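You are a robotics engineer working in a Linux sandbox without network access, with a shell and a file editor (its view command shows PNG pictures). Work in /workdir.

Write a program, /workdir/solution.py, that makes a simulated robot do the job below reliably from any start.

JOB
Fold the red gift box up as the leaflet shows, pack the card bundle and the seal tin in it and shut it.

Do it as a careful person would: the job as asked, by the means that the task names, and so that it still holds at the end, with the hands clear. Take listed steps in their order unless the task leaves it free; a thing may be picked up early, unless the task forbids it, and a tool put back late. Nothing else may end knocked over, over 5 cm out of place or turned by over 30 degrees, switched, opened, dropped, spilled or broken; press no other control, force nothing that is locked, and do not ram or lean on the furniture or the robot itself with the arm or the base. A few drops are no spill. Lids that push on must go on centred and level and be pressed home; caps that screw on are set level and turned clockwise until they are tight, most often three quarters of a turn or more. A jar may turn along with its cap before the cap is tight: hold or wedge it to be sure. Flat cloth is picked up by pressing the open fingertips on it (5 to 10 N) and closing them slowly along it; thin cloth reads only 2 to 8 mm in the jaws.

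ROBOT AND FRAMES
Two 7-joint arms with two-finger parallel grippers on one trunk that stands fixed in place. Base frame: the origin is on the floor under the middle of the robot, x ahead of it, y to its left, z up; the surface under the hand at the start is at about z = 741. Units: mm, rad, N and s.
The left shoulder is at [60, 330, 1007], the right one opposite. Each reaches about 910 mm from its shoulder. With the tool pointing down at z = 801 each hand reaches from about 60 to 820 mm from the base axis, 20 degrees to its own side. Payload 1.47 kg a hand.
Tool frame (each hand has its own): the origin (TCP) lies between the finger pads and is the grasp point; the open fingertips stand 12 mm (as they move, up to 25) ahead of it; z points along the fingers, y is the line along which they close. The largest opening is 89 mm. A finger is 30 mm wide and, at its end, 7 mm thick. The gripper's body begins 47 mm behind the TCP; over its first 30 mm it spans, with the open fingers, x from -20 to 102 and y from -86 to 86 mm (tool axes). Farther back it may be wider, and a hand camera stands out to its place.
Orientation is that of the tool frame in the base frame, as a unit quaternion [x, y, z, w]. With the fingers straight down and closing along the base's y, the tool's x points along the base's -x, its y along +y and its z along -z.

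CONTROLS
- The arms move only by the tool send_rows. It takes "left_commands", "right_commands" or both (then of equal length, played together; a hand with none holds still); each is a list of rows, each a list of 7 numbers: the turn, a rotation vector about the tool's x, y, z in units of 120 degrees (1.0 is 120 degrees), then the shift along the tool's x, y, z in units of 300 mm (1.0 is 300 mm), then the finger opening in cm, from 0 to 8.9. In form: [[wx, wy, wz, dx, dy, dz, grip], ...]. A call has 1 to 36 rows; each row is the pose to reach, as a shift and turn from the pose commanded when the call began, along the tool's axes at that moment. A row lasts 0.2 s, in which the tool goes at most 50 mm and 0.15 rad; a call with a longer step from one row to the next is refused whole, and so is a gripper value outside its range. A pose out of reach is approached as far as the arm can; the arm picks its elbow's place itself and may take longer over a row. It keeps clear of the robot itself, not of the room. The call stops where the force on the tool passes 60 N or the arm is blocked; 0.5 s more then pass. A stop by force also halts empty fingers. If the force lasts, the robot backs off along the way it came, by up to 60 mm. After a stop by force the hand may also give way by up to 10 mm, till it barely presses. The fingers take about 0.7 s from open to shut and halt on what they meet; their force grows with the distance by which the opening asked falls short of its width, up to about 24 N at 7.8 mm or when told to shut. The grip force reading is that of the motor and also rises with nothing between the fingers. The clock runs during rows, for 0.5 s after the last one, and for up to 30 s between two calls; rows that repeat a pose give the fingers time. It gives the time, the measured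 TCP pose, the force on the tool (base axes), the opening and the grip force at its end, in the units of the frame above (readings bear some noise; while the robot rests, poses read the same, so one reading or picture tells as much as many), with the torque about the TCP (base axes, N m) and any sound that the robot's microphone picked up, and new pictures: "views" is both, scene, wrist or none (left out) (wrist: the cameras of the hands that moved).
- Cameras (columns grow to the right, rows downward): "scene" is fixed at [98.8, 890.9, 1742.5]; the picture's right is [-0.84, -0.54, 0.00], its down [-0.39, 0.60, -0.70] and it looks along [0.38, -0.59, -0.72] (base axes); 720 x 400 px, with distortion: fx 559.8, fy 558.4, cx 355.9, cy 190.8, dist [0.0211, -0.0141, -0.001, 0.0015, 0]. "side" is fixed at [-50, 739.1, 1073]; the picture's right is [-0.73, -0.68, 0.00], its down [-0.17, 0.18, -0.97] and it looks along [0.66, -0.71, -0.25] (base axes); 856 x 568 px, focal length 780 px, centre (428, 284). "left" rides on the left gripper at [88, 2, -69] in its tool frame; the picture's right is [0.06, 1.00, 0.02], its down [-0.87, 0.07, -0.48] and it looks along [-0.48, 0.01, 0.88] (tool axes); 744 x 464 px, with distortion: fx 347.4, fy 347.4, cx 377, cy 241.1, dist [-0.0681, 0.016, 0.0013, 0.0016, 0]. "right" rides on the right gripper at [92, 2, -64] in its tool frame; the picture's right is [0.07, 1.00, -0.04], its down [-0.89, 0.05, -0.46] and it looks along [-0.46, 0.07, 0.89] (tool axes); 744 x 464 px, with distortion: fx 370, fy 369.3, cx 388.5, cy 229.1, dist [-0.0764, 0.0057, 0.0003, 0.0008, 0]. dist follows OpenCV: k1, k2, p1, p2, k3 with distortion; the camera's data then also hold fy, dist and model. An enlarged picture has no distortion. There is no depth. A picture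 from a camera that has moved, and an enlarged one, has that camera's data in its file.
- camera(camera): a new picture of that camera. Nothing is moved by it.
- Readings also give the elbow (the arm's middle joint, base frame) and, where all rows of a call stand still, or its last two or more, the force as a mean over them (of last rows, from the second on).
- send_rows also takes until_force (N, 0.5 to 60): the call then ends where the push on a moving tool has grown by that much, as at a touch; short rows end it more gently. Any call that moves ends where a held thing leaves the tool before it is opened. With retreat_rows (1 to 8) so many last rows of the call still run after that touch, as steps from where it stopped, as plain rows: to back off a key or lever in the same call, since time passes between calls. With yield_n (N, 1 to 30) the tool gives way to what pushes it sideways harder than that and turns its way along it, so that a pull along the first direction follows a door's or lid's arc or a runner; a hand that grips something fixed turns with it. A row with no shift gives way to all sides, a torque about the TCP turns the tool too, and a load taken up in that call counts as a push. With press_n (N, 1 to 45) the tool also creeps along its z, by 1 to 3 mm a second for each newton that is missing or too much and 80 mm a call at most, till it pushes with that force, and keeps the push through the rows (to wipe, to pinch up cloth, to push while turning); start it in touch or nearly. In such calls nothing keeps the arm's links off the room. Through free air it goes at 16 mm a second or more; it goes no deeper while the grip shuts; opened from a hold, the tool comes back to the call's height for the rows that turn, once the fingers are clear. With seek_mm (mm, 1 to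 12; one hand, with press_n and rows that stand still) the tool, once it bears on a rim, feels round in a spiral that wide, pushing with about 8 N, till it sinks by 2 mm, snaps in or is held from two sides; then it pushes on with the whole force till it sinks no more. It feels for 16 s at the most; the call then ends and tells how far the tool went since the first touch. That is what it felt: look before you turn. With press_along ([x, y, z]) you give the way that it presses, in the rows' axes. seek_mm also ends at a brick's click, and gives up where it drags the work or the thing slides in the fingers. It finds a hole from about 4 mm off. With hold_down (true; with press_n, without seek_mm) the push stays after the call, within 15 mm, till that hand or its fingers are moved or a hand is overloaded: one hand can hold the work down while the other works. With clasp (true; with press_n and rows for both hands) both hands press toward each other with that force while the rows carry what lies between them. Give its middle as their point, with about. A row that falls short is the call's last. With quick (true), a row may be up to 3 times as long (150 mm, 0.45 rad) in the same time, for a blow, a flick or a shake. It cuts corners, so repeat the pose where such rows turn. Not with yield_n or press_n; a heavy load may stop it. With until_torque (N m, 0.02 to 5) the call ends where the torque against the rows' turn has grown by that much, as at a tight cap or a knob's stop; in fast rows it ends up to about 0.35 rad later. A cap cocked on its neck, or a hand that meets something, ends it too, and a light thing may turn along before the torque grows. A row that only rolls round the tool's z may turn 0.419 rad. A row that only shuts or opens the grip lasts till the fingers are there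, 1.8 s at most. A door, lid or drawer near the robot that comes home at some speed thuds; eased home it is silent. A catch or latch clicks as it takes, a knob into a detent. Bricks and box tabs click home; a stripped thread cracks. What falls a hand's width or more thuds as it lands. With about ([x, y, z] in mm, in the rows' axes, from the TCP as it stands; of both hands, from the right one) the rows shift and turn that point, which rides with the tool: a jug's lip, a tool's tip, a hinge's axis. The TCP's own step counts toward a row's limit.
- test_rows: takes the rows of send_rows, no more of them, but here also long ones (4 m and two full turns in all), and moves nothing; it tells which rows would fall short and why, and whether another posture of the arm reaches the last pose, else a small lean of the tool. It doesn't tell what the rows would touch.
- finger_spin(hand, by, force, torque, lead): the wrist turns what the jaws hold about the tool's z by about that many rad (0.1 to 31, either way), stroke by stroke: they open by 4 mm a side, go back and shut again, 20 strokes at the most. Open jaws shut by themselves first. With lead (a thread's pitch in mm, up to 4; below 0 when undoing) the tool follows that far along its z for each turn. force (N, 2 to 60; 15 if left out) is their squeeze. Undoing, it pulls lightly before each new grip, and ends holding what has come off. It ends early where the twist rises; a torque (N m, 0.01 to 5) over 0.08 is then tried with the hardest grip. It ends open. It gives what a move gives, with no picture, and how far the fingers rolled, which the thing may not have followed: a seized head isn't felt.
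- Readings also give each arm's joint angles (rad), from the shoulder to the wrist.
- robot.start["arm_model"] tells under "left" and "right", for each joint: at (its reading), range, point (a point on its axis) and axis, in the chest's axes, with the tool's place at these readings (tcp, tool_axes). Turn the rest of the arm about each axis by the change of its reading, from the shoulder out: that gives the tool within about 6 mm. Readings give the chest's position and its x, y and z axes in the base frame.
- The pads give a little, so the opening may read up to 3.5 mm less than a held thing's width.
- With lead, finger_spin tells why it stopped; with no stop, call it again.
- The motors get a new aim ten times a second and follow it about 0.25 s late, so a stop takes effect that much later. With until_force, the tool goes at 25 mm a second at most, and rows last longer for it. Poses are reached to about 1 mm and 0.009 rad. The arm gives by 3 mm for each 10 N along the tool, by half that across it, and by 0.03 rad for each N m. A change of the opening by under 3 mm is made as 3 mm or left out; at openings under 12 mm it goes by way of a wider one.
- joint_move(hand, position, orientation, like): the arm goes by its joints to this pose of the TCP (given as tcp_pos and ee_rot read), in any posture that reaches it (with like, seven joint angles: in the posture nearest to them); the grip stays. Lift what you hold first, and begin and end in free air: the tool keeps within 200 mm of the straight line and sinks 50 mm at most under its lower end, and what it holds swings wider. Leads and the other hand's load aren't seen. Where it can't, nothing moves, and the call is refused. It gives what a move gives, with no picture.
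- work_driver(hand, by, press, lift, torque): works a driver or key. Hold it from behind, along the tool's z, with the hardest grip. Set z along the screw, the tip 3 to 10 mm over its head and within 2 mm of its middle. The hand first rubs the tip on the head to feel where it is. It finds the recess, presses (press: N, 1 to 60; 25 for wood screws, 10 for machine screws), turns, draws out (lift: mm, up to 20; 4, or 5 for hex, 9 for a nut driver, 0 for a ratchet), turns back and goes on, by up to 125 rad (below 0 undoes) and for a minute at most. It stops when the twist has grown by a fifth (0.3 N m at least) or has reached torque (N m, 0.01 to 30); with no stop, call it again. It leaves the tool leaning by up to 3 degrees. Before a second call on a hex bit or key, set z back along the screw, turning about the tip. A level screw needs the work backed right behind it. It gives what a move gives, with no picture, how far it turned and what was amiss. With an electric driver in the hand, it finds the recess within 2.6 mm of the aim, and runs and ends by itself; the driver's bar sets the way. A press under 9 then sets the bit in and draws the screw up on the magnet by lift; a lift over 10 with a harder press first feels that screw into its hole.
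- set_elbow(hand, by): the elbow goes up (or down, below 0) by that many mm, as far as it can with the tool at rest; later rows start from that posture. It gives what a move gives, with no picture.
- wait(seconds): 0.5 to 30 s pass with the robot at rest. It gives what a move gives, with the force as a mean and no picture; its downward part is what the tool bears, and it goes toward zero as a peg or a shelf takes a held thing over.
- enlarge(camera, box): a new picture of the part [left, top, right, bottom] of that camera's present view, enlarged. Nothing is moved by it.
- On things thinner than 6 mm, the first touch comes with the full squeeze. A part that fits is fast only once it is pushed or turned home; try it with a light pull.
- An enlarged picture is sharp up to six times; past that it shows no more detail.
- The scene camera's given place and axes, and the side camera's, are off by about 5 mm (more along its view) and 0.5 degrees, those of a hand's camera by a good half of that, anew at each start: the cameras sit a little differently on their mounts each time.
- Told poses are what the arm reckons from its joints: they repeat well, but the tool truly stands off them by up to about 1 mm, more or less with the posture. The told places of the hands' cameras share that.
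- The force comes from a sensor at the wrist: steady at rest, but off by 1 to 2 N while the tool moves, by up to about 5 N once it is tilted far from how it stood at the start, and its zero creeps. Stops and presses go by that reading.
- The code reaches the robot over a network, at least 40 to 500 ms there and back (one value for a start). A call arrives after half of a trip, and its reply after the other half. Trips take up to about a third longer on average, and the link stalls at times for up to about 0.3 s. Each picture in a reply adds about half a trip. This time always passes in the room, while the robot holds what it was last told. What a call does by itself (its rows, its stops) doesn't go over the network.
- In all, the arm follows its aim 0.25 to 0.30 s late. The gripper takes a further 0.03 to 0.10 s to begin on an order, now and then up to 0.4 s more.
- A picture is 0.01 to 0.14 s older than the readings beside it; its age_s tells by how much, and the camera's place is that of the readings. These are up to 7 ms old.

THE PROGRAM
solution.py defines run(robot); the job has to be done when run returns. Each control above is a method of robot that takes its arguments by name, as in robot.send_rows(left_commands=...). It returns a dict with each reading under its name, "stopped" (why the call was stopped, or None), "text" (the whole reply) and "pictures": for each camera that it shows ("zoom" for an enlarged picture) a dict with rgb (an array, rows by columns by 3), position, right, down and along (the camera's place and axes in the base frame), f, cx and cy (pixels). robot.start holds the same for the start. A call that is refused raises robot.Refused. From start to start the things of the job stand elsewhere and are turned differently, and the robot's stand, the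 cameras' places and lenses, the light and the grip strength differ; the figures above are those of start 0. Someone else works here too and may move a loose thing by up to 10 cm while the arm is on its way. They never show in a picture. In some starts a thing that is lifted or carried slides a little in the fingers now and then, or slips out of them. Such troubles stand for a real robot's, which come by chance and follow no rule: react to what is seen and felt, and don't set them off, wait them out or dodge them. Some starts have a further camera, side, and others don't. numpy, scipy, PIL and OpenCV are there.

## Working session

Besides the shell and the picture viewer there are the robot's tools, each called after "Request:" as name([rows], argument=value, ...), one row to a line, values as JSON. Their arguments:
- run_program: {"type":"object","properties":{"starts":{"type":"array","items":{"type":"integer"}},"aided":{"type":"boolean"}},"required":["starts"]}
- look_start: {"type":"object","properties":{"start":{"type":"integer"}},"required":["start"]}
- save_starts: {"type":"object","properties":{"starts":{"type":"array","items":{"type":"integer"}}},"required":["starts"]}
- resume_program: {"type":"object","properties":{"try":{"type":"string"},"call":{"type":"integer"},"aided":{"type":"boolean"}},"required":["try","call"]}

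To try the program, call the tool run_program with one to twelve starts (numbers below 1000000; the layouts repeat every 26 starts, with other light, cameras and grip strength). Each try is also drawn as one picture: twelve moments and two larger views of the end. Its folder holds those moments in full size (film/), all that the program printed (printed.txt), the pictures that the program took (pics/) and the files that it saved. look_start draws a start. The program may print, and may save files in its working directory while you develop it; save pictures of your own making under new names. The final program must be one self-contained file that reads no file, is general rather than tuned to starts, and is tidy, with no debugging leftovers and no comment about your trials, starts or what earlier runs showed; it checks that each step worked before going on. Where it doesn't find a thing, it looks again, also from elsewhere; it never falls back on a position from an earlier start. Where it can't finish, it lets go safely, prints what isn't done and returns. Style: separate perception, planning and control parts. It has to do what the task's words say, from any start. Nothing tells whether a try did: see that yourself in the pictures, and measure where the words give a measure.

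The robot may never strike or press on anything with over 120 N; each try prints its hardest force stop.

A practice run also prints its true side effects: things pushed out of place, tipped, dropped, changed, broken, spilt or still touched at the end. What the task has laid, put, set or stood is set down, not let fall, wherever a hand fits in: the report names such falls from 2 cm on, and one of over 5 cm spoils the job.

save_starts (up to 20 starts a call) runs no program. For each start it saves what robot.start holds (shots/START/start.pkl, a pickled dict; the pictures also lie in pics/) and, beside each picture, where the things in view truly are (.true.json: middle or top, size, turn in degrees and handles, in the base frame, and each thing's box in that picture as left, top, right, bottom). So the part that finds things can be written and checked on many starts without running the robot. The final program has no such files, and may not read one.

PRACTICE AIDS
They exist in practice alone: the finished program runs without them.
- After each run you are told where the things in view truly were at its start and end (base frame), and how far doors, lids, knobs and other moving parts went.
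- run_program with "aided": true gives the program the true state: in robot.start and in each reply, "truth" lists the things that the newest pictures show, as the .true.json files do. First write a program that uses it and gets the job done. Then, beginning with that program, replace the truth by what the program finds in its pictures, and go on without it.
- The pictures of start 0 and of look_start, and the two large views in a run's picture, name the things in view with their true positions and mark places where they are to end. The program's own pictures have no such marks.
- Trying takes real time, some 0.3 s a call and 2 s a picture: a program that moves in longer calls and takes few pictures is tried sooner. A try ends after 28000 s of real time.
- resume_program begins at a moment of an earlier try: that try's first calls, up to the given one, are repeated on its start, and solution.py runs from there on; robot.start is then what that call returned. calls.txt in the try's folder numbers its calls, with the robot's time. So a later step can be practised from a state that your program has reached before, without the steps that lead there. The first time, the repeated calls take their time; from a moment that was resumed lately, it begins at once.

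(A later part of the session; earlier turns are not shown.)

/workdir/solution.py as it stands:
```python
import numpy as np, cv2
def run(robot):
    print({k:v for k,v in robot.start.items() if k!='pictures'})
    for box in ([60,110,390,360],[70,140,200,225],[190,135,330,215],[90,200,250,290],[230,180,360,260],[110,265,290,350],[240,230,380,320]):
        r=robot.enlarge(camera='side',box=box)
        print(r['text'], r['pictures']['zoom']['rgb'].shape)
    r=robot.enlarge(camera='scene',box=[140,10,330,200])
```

View /tmp/m.png

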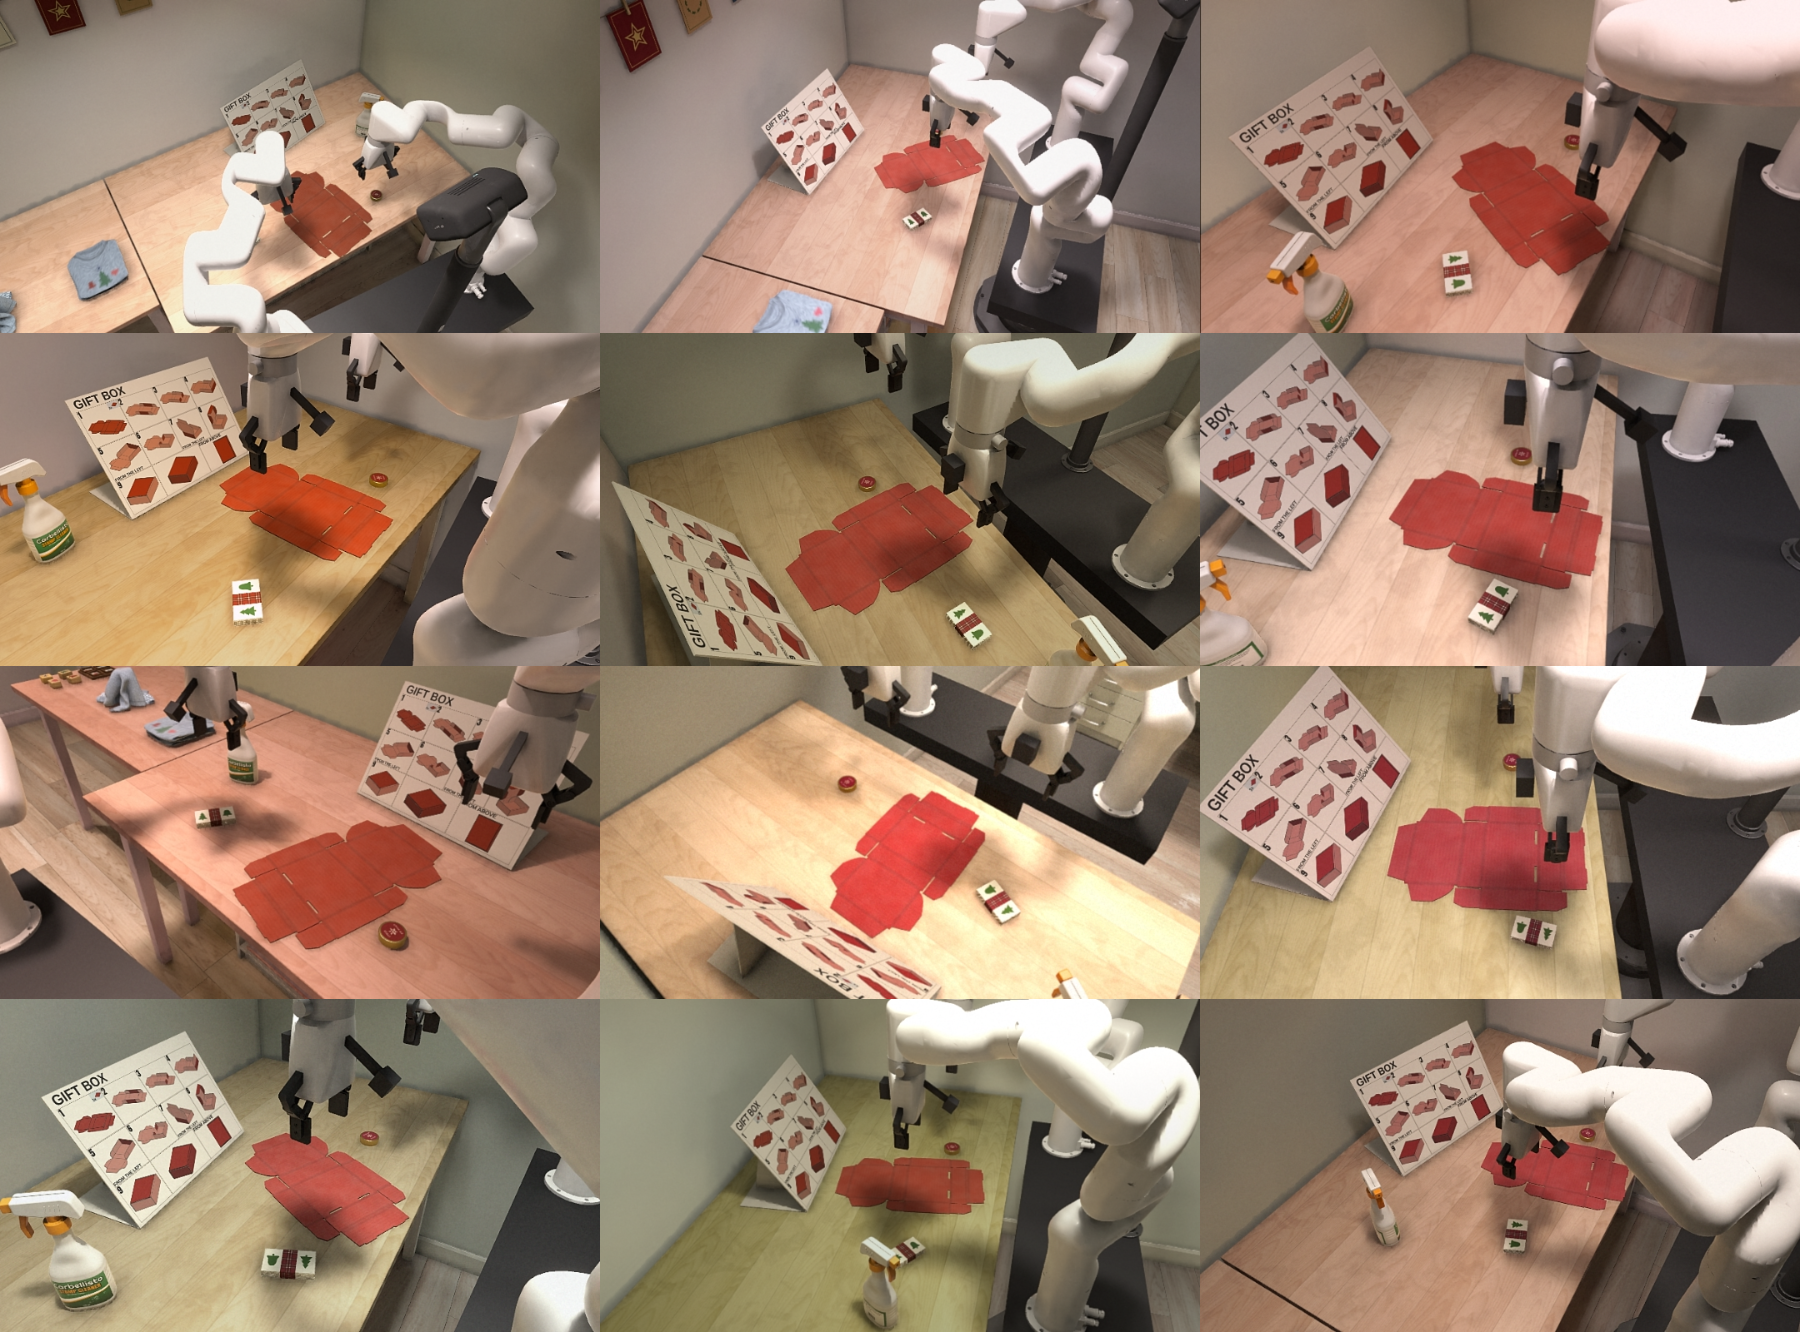

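```bash
cd /workdir; cat > /tmp/a.py <<'E'
import json,glob,pickle,numpy as np,cv2
np.set_printoptions(precision=1,suppress=True)
for s in range(13):
    T={}
    for f in glob.glob(f'shots/{s}/pics/*.true.json'):
        for t in json.load(open(f))['things']: T[t['name']]=t
    b=T['red gift box']; c=np.array(b['centre']); 
    d=np.array(T['red gift box lid']['centre'])-np.array(T['red gift box front wall']['centre'])
    a=np.arctan2(d[1],d[0])
    R=np.array([[np.cos(a),np.sin(a),0],[-np.sin(a),np.cos(a),0],[0,0,1]])
    print(s,b['size'],round(np.degrees(a),1),T['red gift box inside']['size'])
    if s in (0,4,8,12):
      for n in sorted(T):
        t=T[n]
        if 'pivot' in t:
            print('   ',n[13:],'c',(R@(t['centre']-c))[:2],'p',R@(t['pivot']-c),'h',[(R@(h-c))[:2] for h in t.get('handles',[])])
    else:
      print('   ',[(n[13:],(R@(T[n]['pivot']-c))[0].round(1).item()) for n in sorted(T) if 'pivot' in T[n] and 'left' not in n and 'right' not in n])
E
python3 /tmp/a.py; python3 -c "
import importlib
for m in 'mujoco pybullet torch matplotlib numba skimage sklearn'.split():
    try: importlib.import_module(m); print(m,'ok')
    except Exception as e: print(m,'no')
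import cv2,scipy,numpy;print(cv2.__version__,scipy.__version__,numpy.__version__)"; which gcc g++ cc; python3 -c "
import pickle
s=pickle.load(open('/workdir/shots/0/start.pkl','rb'));print(s.keys());print(s['text']);print({k:v for k,v in s['pictures']['left'].items() if k!='rgb'})"
```

```text
0 [176.0, 140.0, 3.0] -17.9 [149.0, 103.0]
    back wall c [94.6  0.1] p [70.2  0.6  0. ] h []
    front wall c [-93.6   0.2] p [-69.6   0.6   0. ] h []
    inner wall c [-148.3    0.4] p [-124.3    0.8    0. ] h [array([-163.2,    0.9])]
    left back ear c [ 94.  112.4] p [ 66.5 112.9   0. ] h [array([113.8, 103. ])]
    left front ear c [-98.3 112.2] p [-67.  112.9   0. ] h [array([-121.4,  102.6])]
    left side c [  0.4 112.6] p [-0.1 88.2  0. ] h []
    lid c [182.8   0.2] p [117.6   0.2   0. ] h []
    right back ear c [  93.9 -111.5] p [  66.7 -111.9    0. ] h [array([ 113.5, -107.3])]
    right front ear c [ -97.5 -111.4] p [ -66.8 -112.     0. ] h [array([-121.8, -107.7])]
    right lid wing c [ 186.  -100.7] p [182.3 -82.9   0. ] h [array([ 197.9, -114.7])]
    right side c [   0.2 -111.3] p [ -0.2 -87.3   0. ] h []
    wall top c [-121.1    0.8] p [-117.6   -0.2    0. ] h []
1 [177.0, 117.0, 3.0] 15.8 [150.0, 80.0]
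    [('back wall', 59.2), ('front wall', -58.2), ('inner wall', -110.2), ('lid', 104.1), ('wall top', -102.9)]
2 [163.0, 126.0, 3.0] 45.5 [136.0, 89.0]
    [('back wall', 63.6), ('front wall', -62.9), ('inner wall', -113.1), ('lid', 107.5), ('wall top', -106.8)]
mujoco ok
pybullet no
torch no
matplotlib no
numba no
skimage no
sklearn no
4.12.0 1.16.1 2.3.5
dict_keys(['stopped', 'text', 'clock', 'left_tcp_pos', 'left_ee_rot', 'left_contact_force', 'left_moment', 'left_width', 'left_gripper_force', 'left_joint angles', 'left_elbow', 'right_tcp_pos', 'right_ee_rot', 'right_contact_force', 'right_moment', 'right_width', 'right_gripper_force', 'right_joint angles', 'right_elbow', 'chest position', 'chest axes', 'pictures', 'arm_model'])
clock: 0.0
left_tcp_pos: [448.6, 200.1, 1067.4]
left_ee_rot: [0.001, 1.0, -0.001, 0.001]
left_contact_force: [0.0, 0.0, 0.0]
left_moment: [0.0, 0.0, 0.0]
left_width: 88.8
left_gripper_force: 0.1
left_joint angles: [1.293, -0.37, -0.81, 1.995, -0.267, 1.412, -2.581]
left_elbow: [77.0, 409.8, 1293.1]
right_tcp_pos: [426.2, -180.0, 1018.2]
right_ee_rot: [0.001, 1.0, 0.0, 0.0]
right_contact_force: [0.0, 0.0, 0.0]
right_moment: [0.0, 0.0, 0.0]
right_width: 88.8
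right_gripper_force: 0.1
right_joint angles: [1.155, -0.361, -0.667, 2.171, -0.23, 1.267, -2.55]
right_elbow: [63.3, -403.1, 1296.0]
chest position: [0.0, -0.1, 1007.1]
chest axes: [[1.0, -0.0001, 0.0], [0.0001, 1.0, 0.0], [0.0, 0.0, 1.0]]
{'position': array([ 360.9,  203.3, 1136. ]), 'right': array([-0.0606,  0.9979, -0.0222]), 'down': array([0.8738, 0.0638, 0.4822]), 'along': array([ 0.4826,  0.0099, -0.8758]), 'f': 347.4, 'cx': 377.0, 'cy': 241.1, 'fy': 347.4, 'dist': array([-0.0681,  0.016 ,  0.0013,  0.0016,  0.    ]), 'model': 'radial', 'age_s': 0.034}Traceback (most recent call last):
  File "/tmp/a.py", line 8, in <module>
    d=np.array(T['red gift box lid']['centre'])-np.array(T['red gift box front wall']['centre'])
               ~^^^^^^^^^^^^^^^^^^^^
KeyError: 'red gift box lid'
which: no gcc in (/usr/local/sbin:/usr/local/bin:/usr/sbin:/usr/bin:/sbin:/bin)
which: no g++ in (/usr/local/sbin:/usr/local/bin:/usr/sbin:/usr/bin:/sbin:/bin)
which: no cc in (/usr/local/sbin:/usr/local/bin:/usr/sbin:/usr/bin:/sbin:/bin)
```

View /workdir/runs/002_start0/film.png

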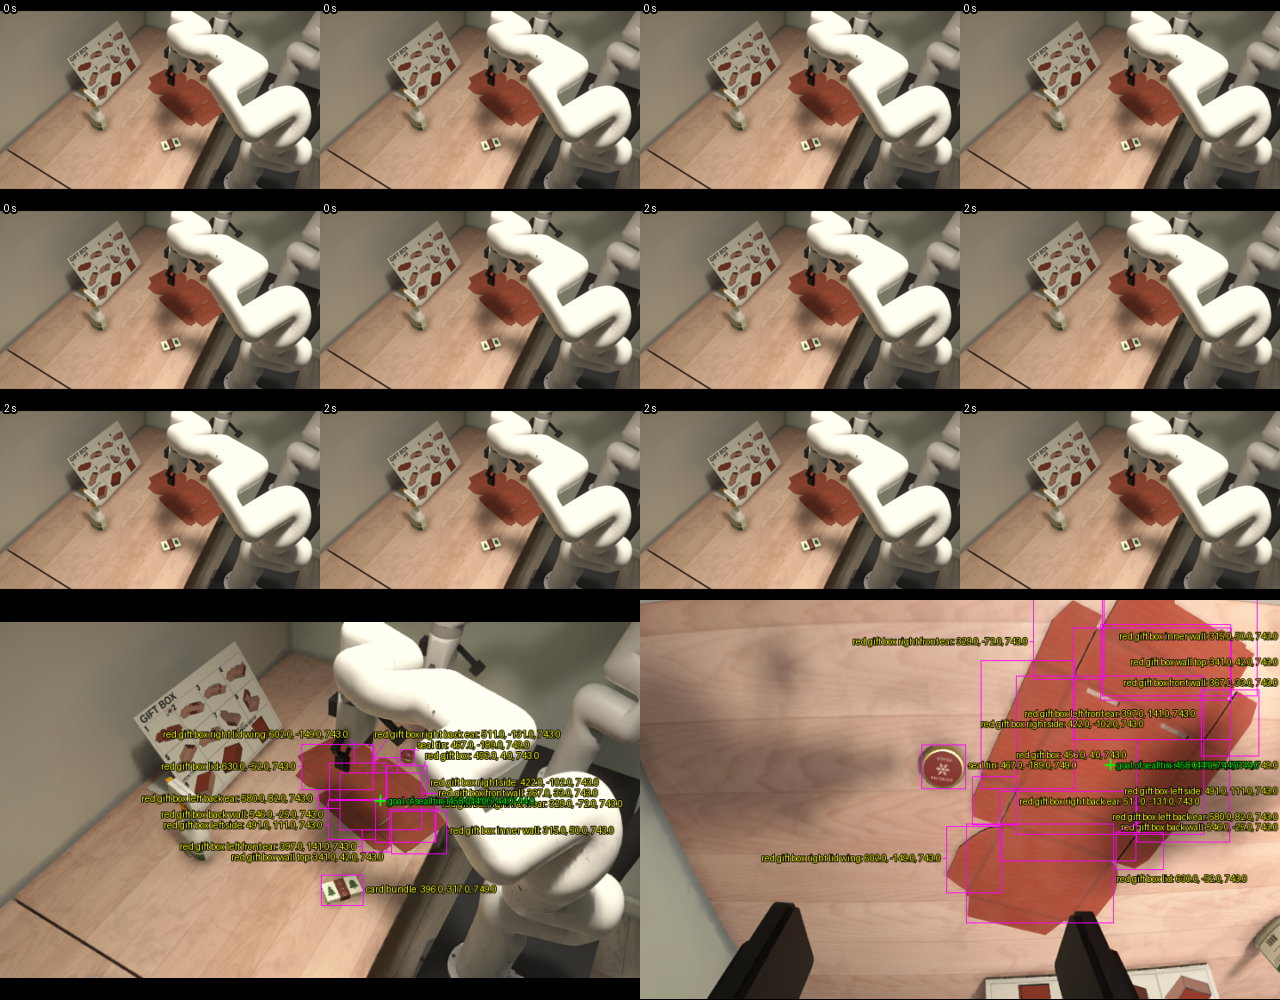

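```bash
cd /workdir; cat > /tmp/a.py <<'E'
import json,glob,pickle,numpy as np,cv2
np.set_printoptions(precision=1,suppress=True)
for s in range(13):
    T={}
    for f in glob.glob(f'shots/{s}/pics/*.true.json'):
        for t in json.load(open(f))['things']: T[t['name']]=t
    b=T['red gift box']; c=np.array(b['centre']); 
    a=np.radians(b['yaw']+90)
    R=np.array([[np.cos(a),np.sin(a),0],[-np.sin(a),np.cos(a),0],[0,0,1]])
    print(s,b['size'],round(np.degrees(a),1),T['red gift box inside']['size'])
    if s in (4,8,12):
      for n in sorted(T):
        t=T[n]
        if 'pivot' in t and 'left' not in n:
            print('   ',n[13:],'c',(R@(t['centre']-c))[:2],'p',R@(t['pivot']-c),'h',[(R@(h-c))[:2] for h in t.get('handles',[])])
    else:
      print('   ',[(n[13:],(R@(T[n]['pivot']-c))[0].round(1).item()) for n in sorted(T) if 'pivot' in T[n] and 'left' not in n and 'right' not in n])
E
python3 /tmp/a.py; python3 -c "import mujoco; print(mujoco.__version__)"
```

```text
0 [176.0, 140.0, 3.0] -18.0 [149.0, 103.0]
    [('back wall', 70.2), ('front wall', -69.6), ('inner wall', -124.3), ('lid', 117.6), ('wall top', -117.6)]
1 [177.0, 117.0, 3.0] 16.0 [150.0, 80.0]
    [('back wall', 59.2), ('front wall', -58.2), ('inner wall', -110.2), ('lid', 104.1), ('wall top', -102.9)]
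2 [163.0, 126.0, 3.0] 46.0 [136.0, 89.0]
    [('back wall', 63.6), ('front wall', -62.9), ('inner wall', -113.1), ('lid', 107.5), ('wall top', -106.8)]
3 [157.0, 130.0, 3.0] -28.0 [131.0, 93.0]
    [('back wall', 64.9), ('front wall', -64.9), ('inner wall', -122.6), ('wall top', -115.9)]
4 [176.0, 133.0, 3.0] -4.0 [150.0, 96.0]
    back wall c [90.2  0.3] p [66.2 -0.4  0. ] h []
    front wall c [-90.2  -0.3] p [-66.1  -0.6   0. ] h []
    inner wall c [-144.3   -1.1] p [-121.3   -0.5    0. ] h [array([-160.3,   -1.2])]
    right back ear c [  90. -112.] p [  63.  -112.9    0. ] h [array([ 110.8, -107.5])]
    right front ear c [ -94.4 -112.9] p [ -62.2 -113.6    0. ] h [array([-118.7, -108.5])]
    right lid wing c [ 178.5 -100.8] p [176.3 -83.9   0. ] h [array([ 190.5, -115. ])]
    right side c [   0.9 -113.2] p [  0.2 -89.2   0. ] h []
    wall top c [-118.2   -1.2] p [-114.2   -1.     0. ] h []
5 [177.0, 128.0, 3.0] 5.0 [150.0, 91.0]
    [('back wall', 64.2), ('front wall', -64.3), ('inner wall', -122.5), ('lid', 115.4), ('wall top', -115.4)]
6 [170.0, 132.0, 3.0] -10.0 [143.0, 95.0]
    [('back wall', 65.9), ('front wall', -66.1), ('inner wall', -116.9), ('lid', 109.7), ('wall top', -109.8)]
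7 [167.0, 130.0, 3.0] -20.0 [140.0, 93.0]
    [('back wall', 64.8), ('front wall', -65.2), ('inner wall', -122.4), ('lid', 115.2), ('wall top', -115.2)]
8 [158.0, 124.0, 3.0] 2.0 [131.0, 87.0]
    back wall c [85.1  0. ] p [63.  -0.2  0. ] h []
    front wall c [-84.1  -0.1] p [-62.    0.2   0. ] h []
    inner wall c [-136.1    0.7] p [-113.     0.9    0. ] h [array([-150.1,    0.2])]
    right back ear c [  84.5 -102. ] p [  58.5 -102.1    0. ] h [array([103.7, -97.7])]
    right front ear c [ -87.6 -101. ] p [ -58.6 -102.     0. ] h [array([-109.5,  -97.2])]
    right lid wing c [166.9 -90.9] p [164.5 -74.8   0. ] h [array([ 178.5, -104.3])]
    right side c [   0.5 -101.1] p [  0.2 -79.1   0. ] h []
    wall top c [-110.     0.8] p [-107.     0.7    0. ] h []
9 [173.0, 125.0, 3.0] -2.0 [146.0, 88.0]
    [('back wall', 63.0), ('front wall', -62.0), ('inner wall', -118.0), ('lid', 111.0), ('wall top', -111.0)]
10 [151.0, 130.0, 3.0] -18.0 [125.0, 93.0]
    [('back wall', 65.5), ('front wall', -65.1), ('inner wall', -119.9), ('lid', 112.9), ('wall top', -112.6)]
11 [162.0, 132.0, 3.0] 11.0 [135.0, 95.0]
    [('back wall', 66.3), ('front wall', -66.3), ('inner wall', -116.3), ('wall top', -109.0)]
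12 [149.0, 124.0, 3.0] 17.0 [122.0, 87.0]
    back wall c [84.5 -0.7] p [61.7 -0.   0. ] h []
    front wall c [-84.5   0.7] p [-62.6   0.3   0. ] h []
    inner wall c [-135.7    0.7] p [-113.6    1.3    0. ] h [array([-149.3,    0.7])]
    right back ear c [ 83.4 -96.6] p [ 58.1 -97.2   0. ] h [array([102. , -93.9])]
    right front ear c [-85.8 -96.1] p [-58.9 -97.    0. ] h [array([-107.8,  -92.5])]
    right lid wing c [165.7 -87.3] p [163.4 -70.9   0. ] h [array([ 176.5, -100. ])]
    right side c [ -0.4 -97.1] p [ -0.7 -74.    0. ] h []
    wall top c [-110.4    1.3] p [-106.3    1.1    0. ] h []
3.10.0
```

```bash
mkdir -p /workdir/dev; cd /workdir/dev; cat > lib0.py <<'E'
import numpy as np, cv2
from scipy.spatial.transform import Rotation as Rot
np.set_printoptions(precision=1,suppress=True,linewidth=200)
HANDS=('left','right')
DOWN=np.diag([-1.,1.,-1.])
def rot(axis,deg):
    a=np.asarray(axis,float); return Rot.from_rotvec(a/np.linalg.norm(a)*np.radians(deg)).as_matrix()
X,Y,Z=np.eye(3)
class Arms:
    def __init__(s,robot):
        s.robot=robot; s.last=robot.start; s.cmd={}
        for h in HANDS: s.sync(h); 
    def meas(s,h):
        return np.array(s.last[h+'_tcp_pos'],float),Rot.from_quat(s.last[h+'_ee_rot']).as_matrix()
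    def sync(s,h):
        g=s.cmd[h][2] if h in s.cmd else min(89,max(0,s.last[h+'_width']))
        s.cmd[h]=(*s.meas(h),g)
    def force(s,h): return np.array(s.last[h+'_contact_force'],float)
    def move(s,step=40,turn=0.14,views=None,**kw):
        paths={h:kw.pop(h) for h in HANDS if h in kw}
        paths={h:(p if isinstance(p,list) else [p]) for h,p in paths.items() if p is not None}
        n=max(len(p) for p in paths.values())
        cur=dict(s.cmd); dense={h:[] for h in paths}
        for i in range(n):
            tg={}
            for h,p in paths.items():
                w=p[min(i,len(p)-1)]
                tg[h]=tuple(c if v is None else v for v,c in zip(w,cur[h]))
            k=1
            for h in paths:
                k=max(k,int(np.ceil(np.linalg.norm(np.array(tg[h][0])-cur[h][0])/step-1e-6)),int(np.ceil(Rot.from_matrix(cur[h][1].T@tg[h][1]).magnitude()/turn-1e-6)))
            for h in paths:
                rv=Rot.from_matrix(cur[h][1].T@tg[h][1]).as_rotvec()
                for j in range(1,k+1):
                    t=j/k
                    dense[h].append((cur[h][0]*(1-t)+t*np.array(tg[h][0],float),cur[h][1]@Rot.from_rotvec(rv*t).as_matrix(),tg[h][2]))
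                cur[h]=dense[h][-1]
        N=len(next(iter(dense.values())))
        for a in range(0,N,36):
            args={}
            for h in paths:
                p0,R0,_=s.cmd[h]
                args[h+'_commands']=[[*(Rot.from_matrix(R0.T@R).as_rotvec()/np.radians(120)).tolist(),*(R0.T@(p-p0)/300).tolist(),float(g)/10] for p,R,g in dense[h][a:a+36]]
            if views and a+36>=N: args['views']=views
            s.last=s.robot.send_rows(**args,**kw)
            for h in paths: s.cmd[h]=dense[h][min(a+36,N)-1]
            if s.last['stopped']:
                print('STOP',s.last['stopped'])
                for h in paths: s.sync(h)
                break
        return s.last
    def show(s,tag=''):
        print(tag,'t',s.last['clock'],*[f"| {h[0]} p{s.meas(h)[0]} e{s.meas(h)[0]-s.cmd[h][0]} r{np.degrees(Rot.from_matrix(s.meas(h)[1].T@s.cmd[h][1]).magnitude()):.1f} F{s.force(h)} w{s.last[h+'_width']}" for h in HANDS])
def truth(r):
    return {t['name'].replace('red gift box ',''):t for t in r.get('truth',[])}
def angles(r):
    T=truth(r)
    b=T.get('red gift box',{})
    return f"box {b.get('centre')} {b.get('yaw')} {b.get('tilt')} "+' '.join(f"{''.join(w[0] for w in n.split())}={t['now']:.0f}" for n,t in sorted(T.items()) if 'now' in t)
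E
cat > e1.py <<'E'
def run(robot):
    A=Arms(robot)
    T=truth(robot.start); c=np.array(T['red gift box']['centre']); a=T['red gift box']['yaw']+90
    B=rot(Z,a)
    R=rot(Y,28)@DOWN
    for x in (470,600):
        r=A.move(left=(np.array([x,30,950.]),R,89),right=(np.array([420,-300,1020.]),DOWN,89),views='wrist'); A.show()
    print(r['text'])
    def zoom(p,w=70):
        cam=robot.start['pictures']['side']; d=p-cam['position']; u=cam['cx']+cam['f']*(d@cam['right'])/(d@cam['along']); v=cam['cy']+cam['f']*(d@cam['down'])/(d@cam['along'])
        return robot.enlarge(camera='side',box=[int(u-1.5*w),int(v-w),int(u+1.5*w),int(v+w)])
    cam=robot.start['pictures']['side']
    p=np.array([450,200,1020.]); d=p-cam['position']; az=np.degrees(np.arctan2(d[1],d[0]))
    for yaw,g in ((az,89),(az,40),(az,0),(az+90,0)):
        A.move(left=[(p,rot(Z,yaw)@DOWN,g)]*5); A.show(); zoom(p+[0,0,60],110)
    A.move(left=(np.array([450,200,790.]),DOWN,0)); A.show()
    r=A.move(left=(np.array([450,200,750.]),DOWN,0),step=2,until_force=2); A.show(); print(r['text']); print(r.keys()); print(angles(r))
    r=A.move(left=[(None,None,0)]*3); A.show()
    r=A.move(left=[(A.cmd['left'][0]+[0,0,10],None,0)]*3); A.show()
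    print(r['text'])
E
cat lib0.py e1.py > ../solution.py
```

```text
(no output)
```

Request:
run_program(starts=[0], aided=true)

```text
start 0: the program crashed; ended at 10 s after 4 calls; force stops 0; side effects: none; picture: runs/003_start0/film.png
truly, at the start (base frame, mm): red gift box middle [456.0, 4.0, 743.0], turned -108.0 degrees; card bundle middle [396.0, 317.0, 749.0], turned -128.0 degrees; red gift box inside top [458.0, 4.0, 744.0], turned -108.0 degrees; seal tin middle [467.0, -189.0, 749.0], turned -96.0 degrees; red gift box right side middle [422.0, -102.0, 743.0], turned to 0.0 degrees (shut 90.0, open 0.0); red gift box right back ear middle [511.0, -131.0, 743.0], turned to 0.0 degrees (shut 90.0, open 0.0); red gift box right front ear middle [329.0, -72.0, 743.0], turned to -0.0 degrees (shut 90.0, open 0.0); red gift box right lid wing middle [602.0, -149.0, 743.0], turned to 0.0 degrees (shut 90.0, open 0.0); red gift box left front ear middle [397.0, 141.0, 743.0], turned to -0.0 degrees (shut 90.0, open 0.0); red gift box back wall middle [546.0, -25.0, 743.0], turned to -0.0 degrees (shut 90.0, open 0.0); red gift box left side middle [491.0, 111.0, 743.0], turned to 0.0 degrees (shut 90.0, open 0.0); red gift box front wall middle [367.0, 33.0, 743.0], turned to -0.0 degrees (shut 90.0, open 0.0); red gift box wall top middle [341.0, 42.0, 743.0], turned to -0.0 degrees (shut 90.0, open 0.0); red gift box lid middle [630.0, -52.0, 743.0], turned to 0.0 degrees (shut 90.0, open 0.0); red gift box left back ear middle [580.0, 82.0, 743.0], turned to 0.0 degrees (shut 90.0, open 0.0); red gift box inner wall middle [315.0, 50.0, 743.0], turned to 0.0 degrees (shut 90.0, open 0.0)
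truly, at the end (base frame, mm): red gift box middle [456.0, 4.0, 743.0], turned -108.0 degrees; card bundle middle [396.0, 317.0, 749.0], turned -128.0 degrees; red gift box inside top [458.0, 4.0, 744.0], turned -108.0 degrees; seal tin middle [467.0, -189.0, 749.0], turned -96.0 degrees; red gift box left front ear middle [397.0, 141.0, 743.0], turned to -0.0 degrees (shut 90.0, open 0.0); red gift box left side middle [491.0, 111.0, 743.0], turned to 0.0 degrees (shut 90.0, open 0.0); red gift box front wall middle [367.0, 33.0, 743.0], turned to -0.0 degrees (shut 90.0, open 0.0); red gift box wall top middle [341.0, 42.0, 743.0], turned to -0.0 degrees (shut 90.0, open 0.0); red gift box inner wall middle [315.0, 50.0, 743.0], turned to 0.0 degrees (shut 90.0, open 0.0); red gift box right back ear middle [511.0, -131.0, 743.0], turned to 0.0 degrees (shut 90.0, open 0.0); red gift box right side middle [422.0, -102.0, 743.0], turned to 0.0 degrees (shut 90.0, open 0.0); red gift box left back ear middle [580.0, 82.0, 743.0], turned to 0.0 degrees (shut 90.0, open 0.0); red gift box right lid wing middle [602.0, -149.0, 743.0], turned to 0.0 degrees (shut 90.0, open 0.0); red gift box right front ear middle [329.0, -72.0, 743.0], turned to -0.0 degrees (shut 90.0, open 0.0); red gift box back wall middle [546.0, -25.0, 743.0], turned to -0.0 degrees (shut 90.0, open 0.0); red gift box left lid wing middle [664.0, 43.0, 743.0], turned to 0.0 degrees (shut 90.0, open 0.0)
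truly, parts that move: red gift box right side turns from 90 (shut) to 0 (open) degrees: 0 at the start, 0 to 0 on the way, 0 at the end; red gift box right back ear turns from 90 (shut) to 0 (open) degrees: 0 at the start, 0 to 0 on the way, 0 at the end; red gift box right front ear turns from 90 (shut) to 0 (open) degrees: -0 at the start, -0 to -0 on the way, -0 at the end; red gift box right lid wing turns from 90 (shut) to 0 (open) degrees: 0 at the start, 0 to 0 on the way, 0 at the end; red gift box left front ear turns from 90 (shut) to 0 (open) degrees: -0 at the start, -0 to -0 on the way, -0 at the end; red gift box back wall turns from 90 (shut) to 0 (open) degrees: -0 at the start, -0 to -0 on the way, -0 at the end; red gift box left side turns from 90 (shut) to 0 (open) degrees: 0 at the start, 0 to 0 on the way, 0 at the end; red gift box front wall turns from 90 (shut) to 0 (open) degrees: -0 at the start, -0 to -0 on the way, -0 at the end
 t 2.8 | l p[469.8  29.4 949.9] e[-0.2 -0.6 -0.1] r0.1 F[ 1.2 -0.4  0.8] w88.8 | r p[ 420.3 -299.3 1020. ] e[0.3 0.7 0. ] r0.0 F[0.2 0.2 0. ] w88.8
 t 5.0 | l p[562.8  30.  951.2] e[-37.2   0.    1.2] r0.1 F[ 0.9 -0.5  0.9] w88.8 | r p[ 420.  -300.9 1019.9] e[ 0.  -0.9 -0.1] r0.2 F[-0.2  0.1 -0.3] w88.8
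clock: 5.0
left_tcp_pos: [562.8, 30.0, 951.2]
left_ee_rot: [0.0, 0.971, 0.0, -0.241]
left_contact_force: [0.9, -0.5, 0.9]
left_moment: [0.06, 0.11, -0.02]
left_width: 88.8
left_gripper_force: 0.1
left_joint angles: [0.548, 1.126, -0.585, 0.379, 0.712, 2.149, -2.735]
left_elbow: [316.9, 207.1, 1094.1]
left hand out of reach, approached as far as the arm can: row 3 (row 3: the arm is stretched; short by 4.0 mm and 0.0 rad)
right_tcp_pos: [420.0, -300.9, 1019.9]
right_ee_rot: [0.001, 1.0, 0.001, 0.0]
right_contact_force: [-0.2, 0.1, -0.3]
right_moment: [-0.02, -0.03, 0.0]
right_width: 88.8
right_gripper_force: 0.0
right_joint angles: [0.991, -0.567, -0.733, 2.26, -0.377, 1.339, -2.709]
right_elbow: [21.0, -452.9, 1275.2]
left joints allow a turn about the tool's z of: [0.349, -5.76]
right joints allow a turn about the tool's z of: [6.283, -1.222]
chest position: [0.0, -0.1, 1007.1]
chest axes: [[1.0, 0.0, 0.0], [0.0, 1.0, 0.0], [0.0, 0.0, 1.0]]
 t 9.4 | l p[ 413.   199.8 1019.9] e[-37.   -0.2  -0.1] r0.2 F[ 0.1  0.  -0.2] w88.8 | r p[ 420.3 -300.5 1019.8] e[ 0.3 -0.5 -0.2] r0.1 F[-0.4  0.  -0.1] w88.8
Traceback (most recent call last):
  File "solution.py", line 74, in run
    A.move(left=[(p,rot(Z,yaw)@DOWN,g)]*5); A.show(); zoom(p+[0,0,60],110)
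                                                      ~~~~^^^^^^^^^^^^^^^^
  File "solution.py", line 70, in zoom
    return robot.enlarge(camera='side',box=[int(u-1.5*w),int(v-w),int(u+1.5*w),int(v+w)])
           ~~~~~~~~~~~~~^^^^^^^^^^^^^^^^^^^^^^^^^^^^^^^^^^^^^^^^^^^^^^^^^^^^^^^^^^^^^^^^^
Refused: -33 is not a number from 0 to 568
```

```bash
cd /workdir/dev; cat > vis.py <<'E'
import json,numpy as np,cv2,glob
def load(path):
    c=json.load(open(path.replace('.png','.json'))); 
    c={k:(np.array(v) if isinstance(v,list) else v) for k,v in c.items()}
    c['rgb']=cv2.imread(path)[:,:,::-1].copy(); return c
def project(c,P):
    d=np.asarray(P,float)-c['position']; z=d@c['along']; x=d@c['right']/z; y=d@c['down']/z
    if c.get('dist') is not None:
        k1,k2,p1,p2,k3=c['dist']; r=x*x+y*y; g=1+k1*r+k2*r*r+k3*r**3
        x,y=x*g+2*p1*x*y+p2*(r+2*x*x),y*g+p1*(r+2*y*y)+2*p2*x*y
    return np.stack([c['cx']+c['f']*x,c['cy']+c.get('fy',c['f'])*y],-1)
def rect(c,o,ex,ey,xr,yr,s):
    xs=np.arange(xr[0],xr[1],1/s); ys=np.arange(yr[1],yr[0],-1/s)
    P=o+xs[None,:,None]*ex+ys[:,None,None]*ey
    uv=project(c,P).astype(np.float32)
    return cv2.remap(c['rgb'],uv[...,0]-0.5,uv[...,1]-0.5,cv2.INTER_CUBIC)
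E
ls ../runs/003_start0/pics; python3 -c "
from vis import *
a=np.radians(-17.9);ex=np.array([np.cos(a),np.sin(a),0]);ey=np.array([-np.sin(a),np.cos(a),0])
c=load('../runs/003_start0/pics/001_left.png'); i1=rect(c,np.array([456,4,744.]),ex,ey,(-200,50),(-160,160),3)
c=load('../runs/003_start0/pics/000_right.png'); i2=rect(c,np.array([456,4,744.]),ex,ey,(50,320),(-160,160),3)
im=np.hstack([i1,i2])[:,:,::-1].copy()
for x in range(-200,320,50): cv2.line(im,((x+200)*3,0),((x+200)*3,15),(0,0,0)); cv2.putText(im,str(x),((x+200)*3,30),0,.5,(0,0,0))
cv2.imwrite('/tmp/m.png',im)"
```

```text
000_left.json
000_left.png
000_right.json
000_right.png
000_scene.json
000_scene.png
000_side.json
000_side.png
001_left.json
001_left.png
001_right.json
001_right.png
002_left.json
002_left.png
002_right.json
002_right.png
```

View /tmp/m.png

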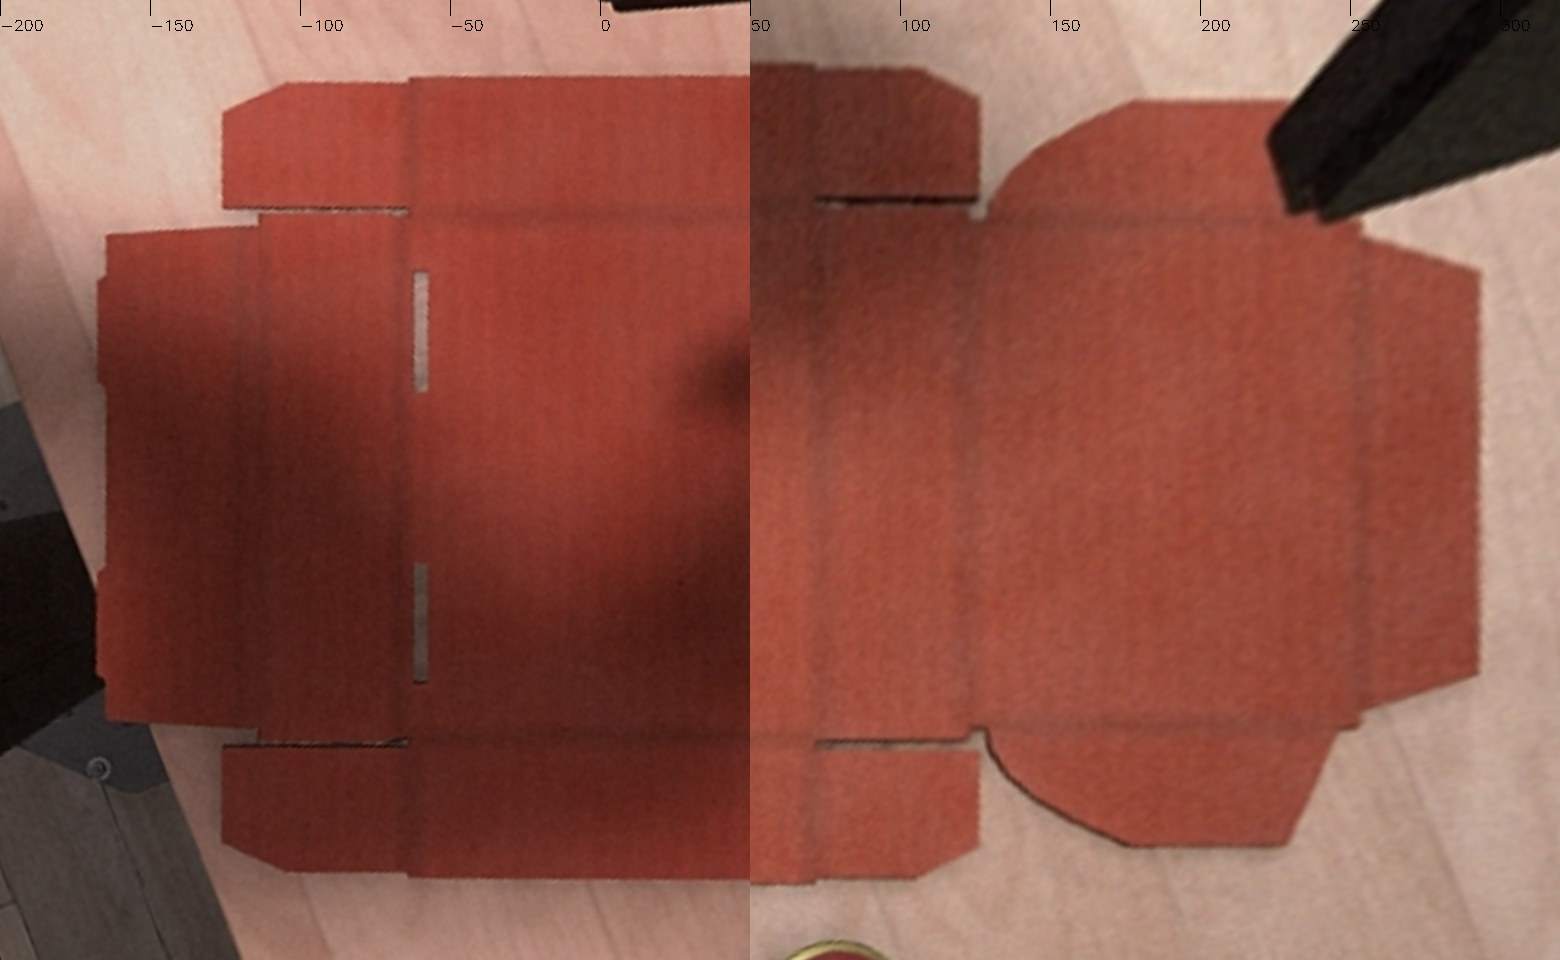

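```bash
cd /workdir/dev; cat >> lib0.py <<'E'
def zoom(robot,p,w=70,camera='side'):
    cam=robot.start['pictures'][camera] if camera in robot.start['pictures'] else CAMS[camera]
    d=p-cam['position']; u=cam['cx']+cam['f']*(d@cam['right'])/(d@cam['along']); v=cam['cy']+cam['f']*(d@cam['down'])/(d@cam['along'])
    H,W=cam['rgb'].shape[:2]; k=W/H
    u=np.clip(u,k*w+1,W-k*w-1); v=np.clip(v,w+1,H-w-1)
    return robot.enlarge(camera=camera,box=[int(u-k*w),int(v-w),int(u+k*w),int(v+w)])
E
cat > e1.py <<'E'
def run(robot):
    A=Arms(robot)
    cam=robot.start['pictures']['side']
    p=np.array([450,230,930.]); d=p-cam['position']; az=np.degrees(np.arctan2(d[1],d[0]))
    tilt=rot(rot(Z,az)@Y,11)
    for yaw,g in ((az,89),(az,40),(az,0),(az+90,0)):
        A.move(left=[(p,tilt@rot(Z,yaw)@DOWN,g)]*5); A.show(); print(A.last['left_joint angles']); zoom(robot,p+[0,0,60],130)
        if g==0: zoom(robot,p+[0,0,10],48)
    A.move(left=(np.array([450,230,790.]),DOWN,0)); A.show()
    r=A.move(left=(np.array([450,230,750.]),DOWN,0),step=2,until_force=2); A.show(); print(r['text']); print(r.keys()); print(angles(r))
    r=A.move(left=[(None,None,0)]*3); A.show()
    r=A.move(left=[(A.cmd['left'][0]+[0,0,10],None,0)]*3); A.show()
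    for k in range(14):
        r=A.move(left=[(A.cmd['left'][0]+[0,0,-1],None,0)]*3); A.show()
    r=A.move(left=[(A.cmd['left'][0]+[0,0,20],None,0)]*3); A.show()
E
cat lib0.py e1.py > ../solution.py
```

```text
(no output)
```

Request:
run_program(starts=[0], aided=true)

```text
start 0: the program ran to its end; ended at 39 s after 29 calls; force stops 0; side effects: none; picture: runs/004_start0/film.png
truly, at the start (base frame, mm): red gift box middle [456.0, 4.0, 743.0], turned -108.0 degrees; card bundle middle [396.0, 317.0, 749.0], turned -128.0 degrees; red gift box inside top [458.0, 4.0, 744.0], turned -108.0 degrees; seal tin middle [467.0, -189.0, 749.0], turned -96.0 degrees; red gift box right side middle [422.0, -102.0, 743.0], turned to 0.0 degrees (shut 90.0, open 0.0); red gift box right back ear middle [511.0, -131.0, 743.0], turned to 0.0 degrees (shut 90.0, open 0.0); red gift box right front ear middle [329.0, -72.0, 743.0], turned to -0.0 degrees (shut 90.0, open 0.0); red gift box right lid wing middle [602.0, -149.0, 743.0], turned to 0.0 degrees (shut 90.0, open 0.0); red gift box left front ear middle [397.0, 141.0, 743.0], turned to -0.0 degrees (shut 90.0, open 0.0); red gift box back wall middle [546.0, -25.0, 743.0], turned to -0.0 degrees (shut 90.0, open 0.0); red gift box left side middle [491.0, 111.0, 743.0], turned to 0.0 degrees (shut 90.0, open 0.0); red gift box front wall middle [367.0, 33.0, 743.0], turned to -0.0 degrees (shut 90.0, open 0.0); red gift box wall top middle [341.0, 42.0, 743.0], turned to -0.0 degrees (shut 90.0, open 0.0); red gift box lid middle [630.0, -52.0, 743.0], turned to 0.0 degrees (shut 90.0, open 0.0); red gift box left back ear middle [580.0, 82.0, 743.0], turned to 0.0 degrees (shut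 90.0, open 0.0); red gift box inner wall middle [315.0, 50.0, 743.0], turned to 0.0 degrees (shut 90.0, open 0.0)
truly, at the end (base frame, mm): red gift box middle [456.0, 4.0, 743.0], turned -108.0 degrees; card bundle middle [396.0, 317.0, 749.0], turned -128.0 degrees; red gift box inside top [458.0, 4.0, 744.0], turned -108.0 degrees; seal tin middle [467.0, -189.0, 749.0], turned -96.0 degrees; red gift box left front ear middle [397.0, 141.0, 743.0], turned to -0.0 degrees (shut 90.0, open 0.0); red gift box left side middle [491.0, 111.0, 743.0], turned to 0.0 degrees (shut 90.0, open 0.0); red gift box left back ear middle [580.0, 82.0, 743.0], turned to 0.0 degrees (shut 90.0, open 0.0); red gift box front wall middle [367.0, 33.0, 743.0], turned to -0.0 degrees (shut 90.0, open 0.0); red gift box wall top middle [341.0, 42.0, 743.0], turned to -0.0 degrees (shut 90.0, open 0.0); red gift box inner wall middle [315.0, 50.0, 743.0], turned to 0.0 degrees (shut 90.0, open 0.0); red gift box back wall middle [546.0, -25.0, 743.0], turned to -0.0 degrees (shut 90.0, open 0.0); red gift box right side middle [422.0, -102.0, 743.0], turned to 0.0 degrees (shut 90.0, open 0.0); red gift box left lid wing middle [664.0, 43.0, 743.0], turned to 0.0 degrees (shut 90.0, open 0.0); red gift box right back ear middle [511.0, -131.0, 743.0], turned to 0.0 degrees (shut 90.0, open 0.0); red gift box right front ear middle [329.0, -72.0, 743.0], turned to -0.0 degrees (shut 90.0, open 0.0); red gift box right lid wing middle [602.0, -149.0, 743.0], turned to 0.0 degrees (shut 90.0, open 0.0)
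truly, parts that move: red gift box right side turns from 90 (shut) to 0 (open) degrees: 0 at the start, 0 to 0 on the way, 0 at the end; red gift box right back ear turns from 90 (shut) to 0 (open) degrees: 0 at the start, 0 to 0 on the way, 0 at the end; red gift box right front ear turns from 90 (shut) to 0 (open) degrees: -0 at the start, -0 to -0 on the way, -0 at the end; red gift box right lid wing turns from 90 (shut) to 0 (open) degrees: 0 at the start, 0 to 0 on the way, 0 at the end; red gift box left front ear turns from 90 (shut) to 0 (open) degrees: -0 at the start, -0 to -0 on the way, -0 at the end; red gift box back wall turns from 90 (shut) to 0 (open) degrees: -0 at the start, -0 to -0 on the way, -0 at the end; red gift box left side turns from 90 (shut) to 0 (open) degrees: 0 at the start, 0 to 0 on the way, 0 at the end; red gift box front wall turns from 90 (shut) to 0 (open) degrees: -0 at the start, -0 to -0 on the way, -0 at the end
0.  229.7 765.8] e[ 0.  -0.1  0. ] r0.0 F[ 0.2 -0.2  0.4] w0.0 | r p[ 426.2 -180.  1018.2] e[0. 0. 0.] r0.0 F[ 0.   0.2 -0.2] w88.8
 t 19.8 | l p[449.9 229.6 775.7] e[-0.1 -0.2 -0.1] r0.0 F[0.  0.2 0. ] w0.0 | r p[ 426.2 -180.  1018.2] e[0. 0. 0.] r0.0 F[ 0.   0.  -0.3] w88.8
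 t 21.0 | l p[449.9 229.5 774.6] e[-0.1 -0.3 -0.2] r0.0 F[ 0.2 -0.3 -0.1] w0.0 | r p[ 426.2 -180.  1018.2] e[0. 0. 0.] r0.0 F[ 0.2 -0.1 -0.1] w88.8
 t 22.3 | l p[450.1 229.6 773.5] e[ 0.1 -0.2 -0.3] r0.0 F[0.2 0.2 0.1] w0.0 | r p[ 426.2 -180.  1018.2] e[0. 0. 0.] r0.0 F[0.2 0.2 0. ] w88.8
 t 23.5 | l p[449.9 229.5 772.7] e[-0.1 -0.3 -0.1] r0.0 F[0.4 0.1 0. ] w0.0 | r p[ 426.2 -180.  1018.2] e[0. 0. 0.] r0.0 F[ 0.1  0.2 -0.1] w88.8
 t 24.8 | l p[449.9 229.6 771.7] e[-0.1 -0.2 -0.1] r0.0 F[ 0.3  0.1 -0.2] w0.0 | r p[ 426.2 -180.  1018.2] e[0. 0. 0.] r0.0 F[0.2 0.  0.1] w88.8
 t 26.0 | l p[450.  229.7 770.6] e[ 0.  -0.1 -0.2] r0.0 F[0.5 0.2 0.1] w0.0 | r p[ 426.2 -180.  1018.2] e[0. 0. 0.] r0.0 F[ 0.   0.2 -0.1] w88.8
 t 27.3 | l p[449.8 229.5 769.5] e[-0.2 -0.3 -0.3] r0.0 F[ 0.4  0.  -0.1] w0.0 | r p[ 426.2 -180.  1018.2] e[0. 0. 0.] r0.0 F[ 0.   0.2 -0.2] w88.8
 t 28.6 | l p[450.  229.6 768.6] e[ 0.  -0.2 -0.2] r0.0 F[ 0.1  0.2 -0.1] w0.0 | r p[ 426.2 -180.  1018.2] e[0. 0. 0.] r0.0 F[0.  0.2 0.1] w88.8
 t 29.8 | l p[449.9 229.5 767.4] e[-0.1 -0.3 -0.4] r0.0 F[ 0.1  0.4 -0.2] w0.0 | r p[ 426.2 -180.  1018.2] e[0. 0. 0.] r0.0 F[ 0.1  0.1 -0.1] w88.8
 t 31.1 | l p[450.2 229.5 766.6] e[ 0.2 -0.3 -0.2] r0.0 F[-0.2  0.  -0.1] w0.0 | r p[ 426.2 -180.  1018.2] e[0. 0. 0.] r0.0 F[0.1 0.3 0. ] w88.8
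 t 32.4 | l p[450.  229.7 765.6] e[ 0.  -0.1 -0.2] r0.0 F[-0.1  0.8  0.4] w0.0 | r p[ 426.2 -180.  1018.2] e[0. 0. 0.] r0.0 F[ 0.3  0.2 -0.1] w88.8
 t 33.6 | l p[450.  229.7 765.6] e[ 0.  -0.1  0.8] r0.0 F[-0.9  1.   2.8] w0.0 | r p[ 426.1 -180.  1018.2] e[-0.1  0.   0. ] r0.0 F[-0.1  0.4 -0.1] w88.8
 t 34.9 | l p[450.  229.7 765.6] e[ 0.  -0.1  1.8] r0.1 F[-1.9  1.4  5.8] w0.0 | r p[ 426.1 -180.  1018.3] e[-0.1  0.   0.1] r0.0 F[ 0.2 -0.1  0.1] w88.8
 t 36.1 | l p[450.  229.6 765.6] e[ 0.  -0.2  2.8] r0.1 F[-3.   2.1  8.5] w0.0 | r p[ 426.  -180.  1018.3] e[-0.2  0.   0.1] r0.0 F[ 0.1 -0.1  0. ] w88.8
 t 37.4 | l p[450.  229.6 765.5] e[ 0.  -0.2  3.7] r0.1 F[-4.1  2.5 11.5] w0.0 | r p[ 426.  -180.  1018.3] e[-0.2  0.   0.1] r0.0 F[ 0.   0.  -0.1] w88.8
 t 38.6 | l p[449.8 229.9 782. ] e[-0.2  0.1  0.2] r0.0 F[ 0.3  0.3 -0.1] w0.0 | r p[ 426.2 -179.9 1018.2] e[0.  0.1 0. ] r0.1 F[0.1 0.2 0.1] w88.8
```

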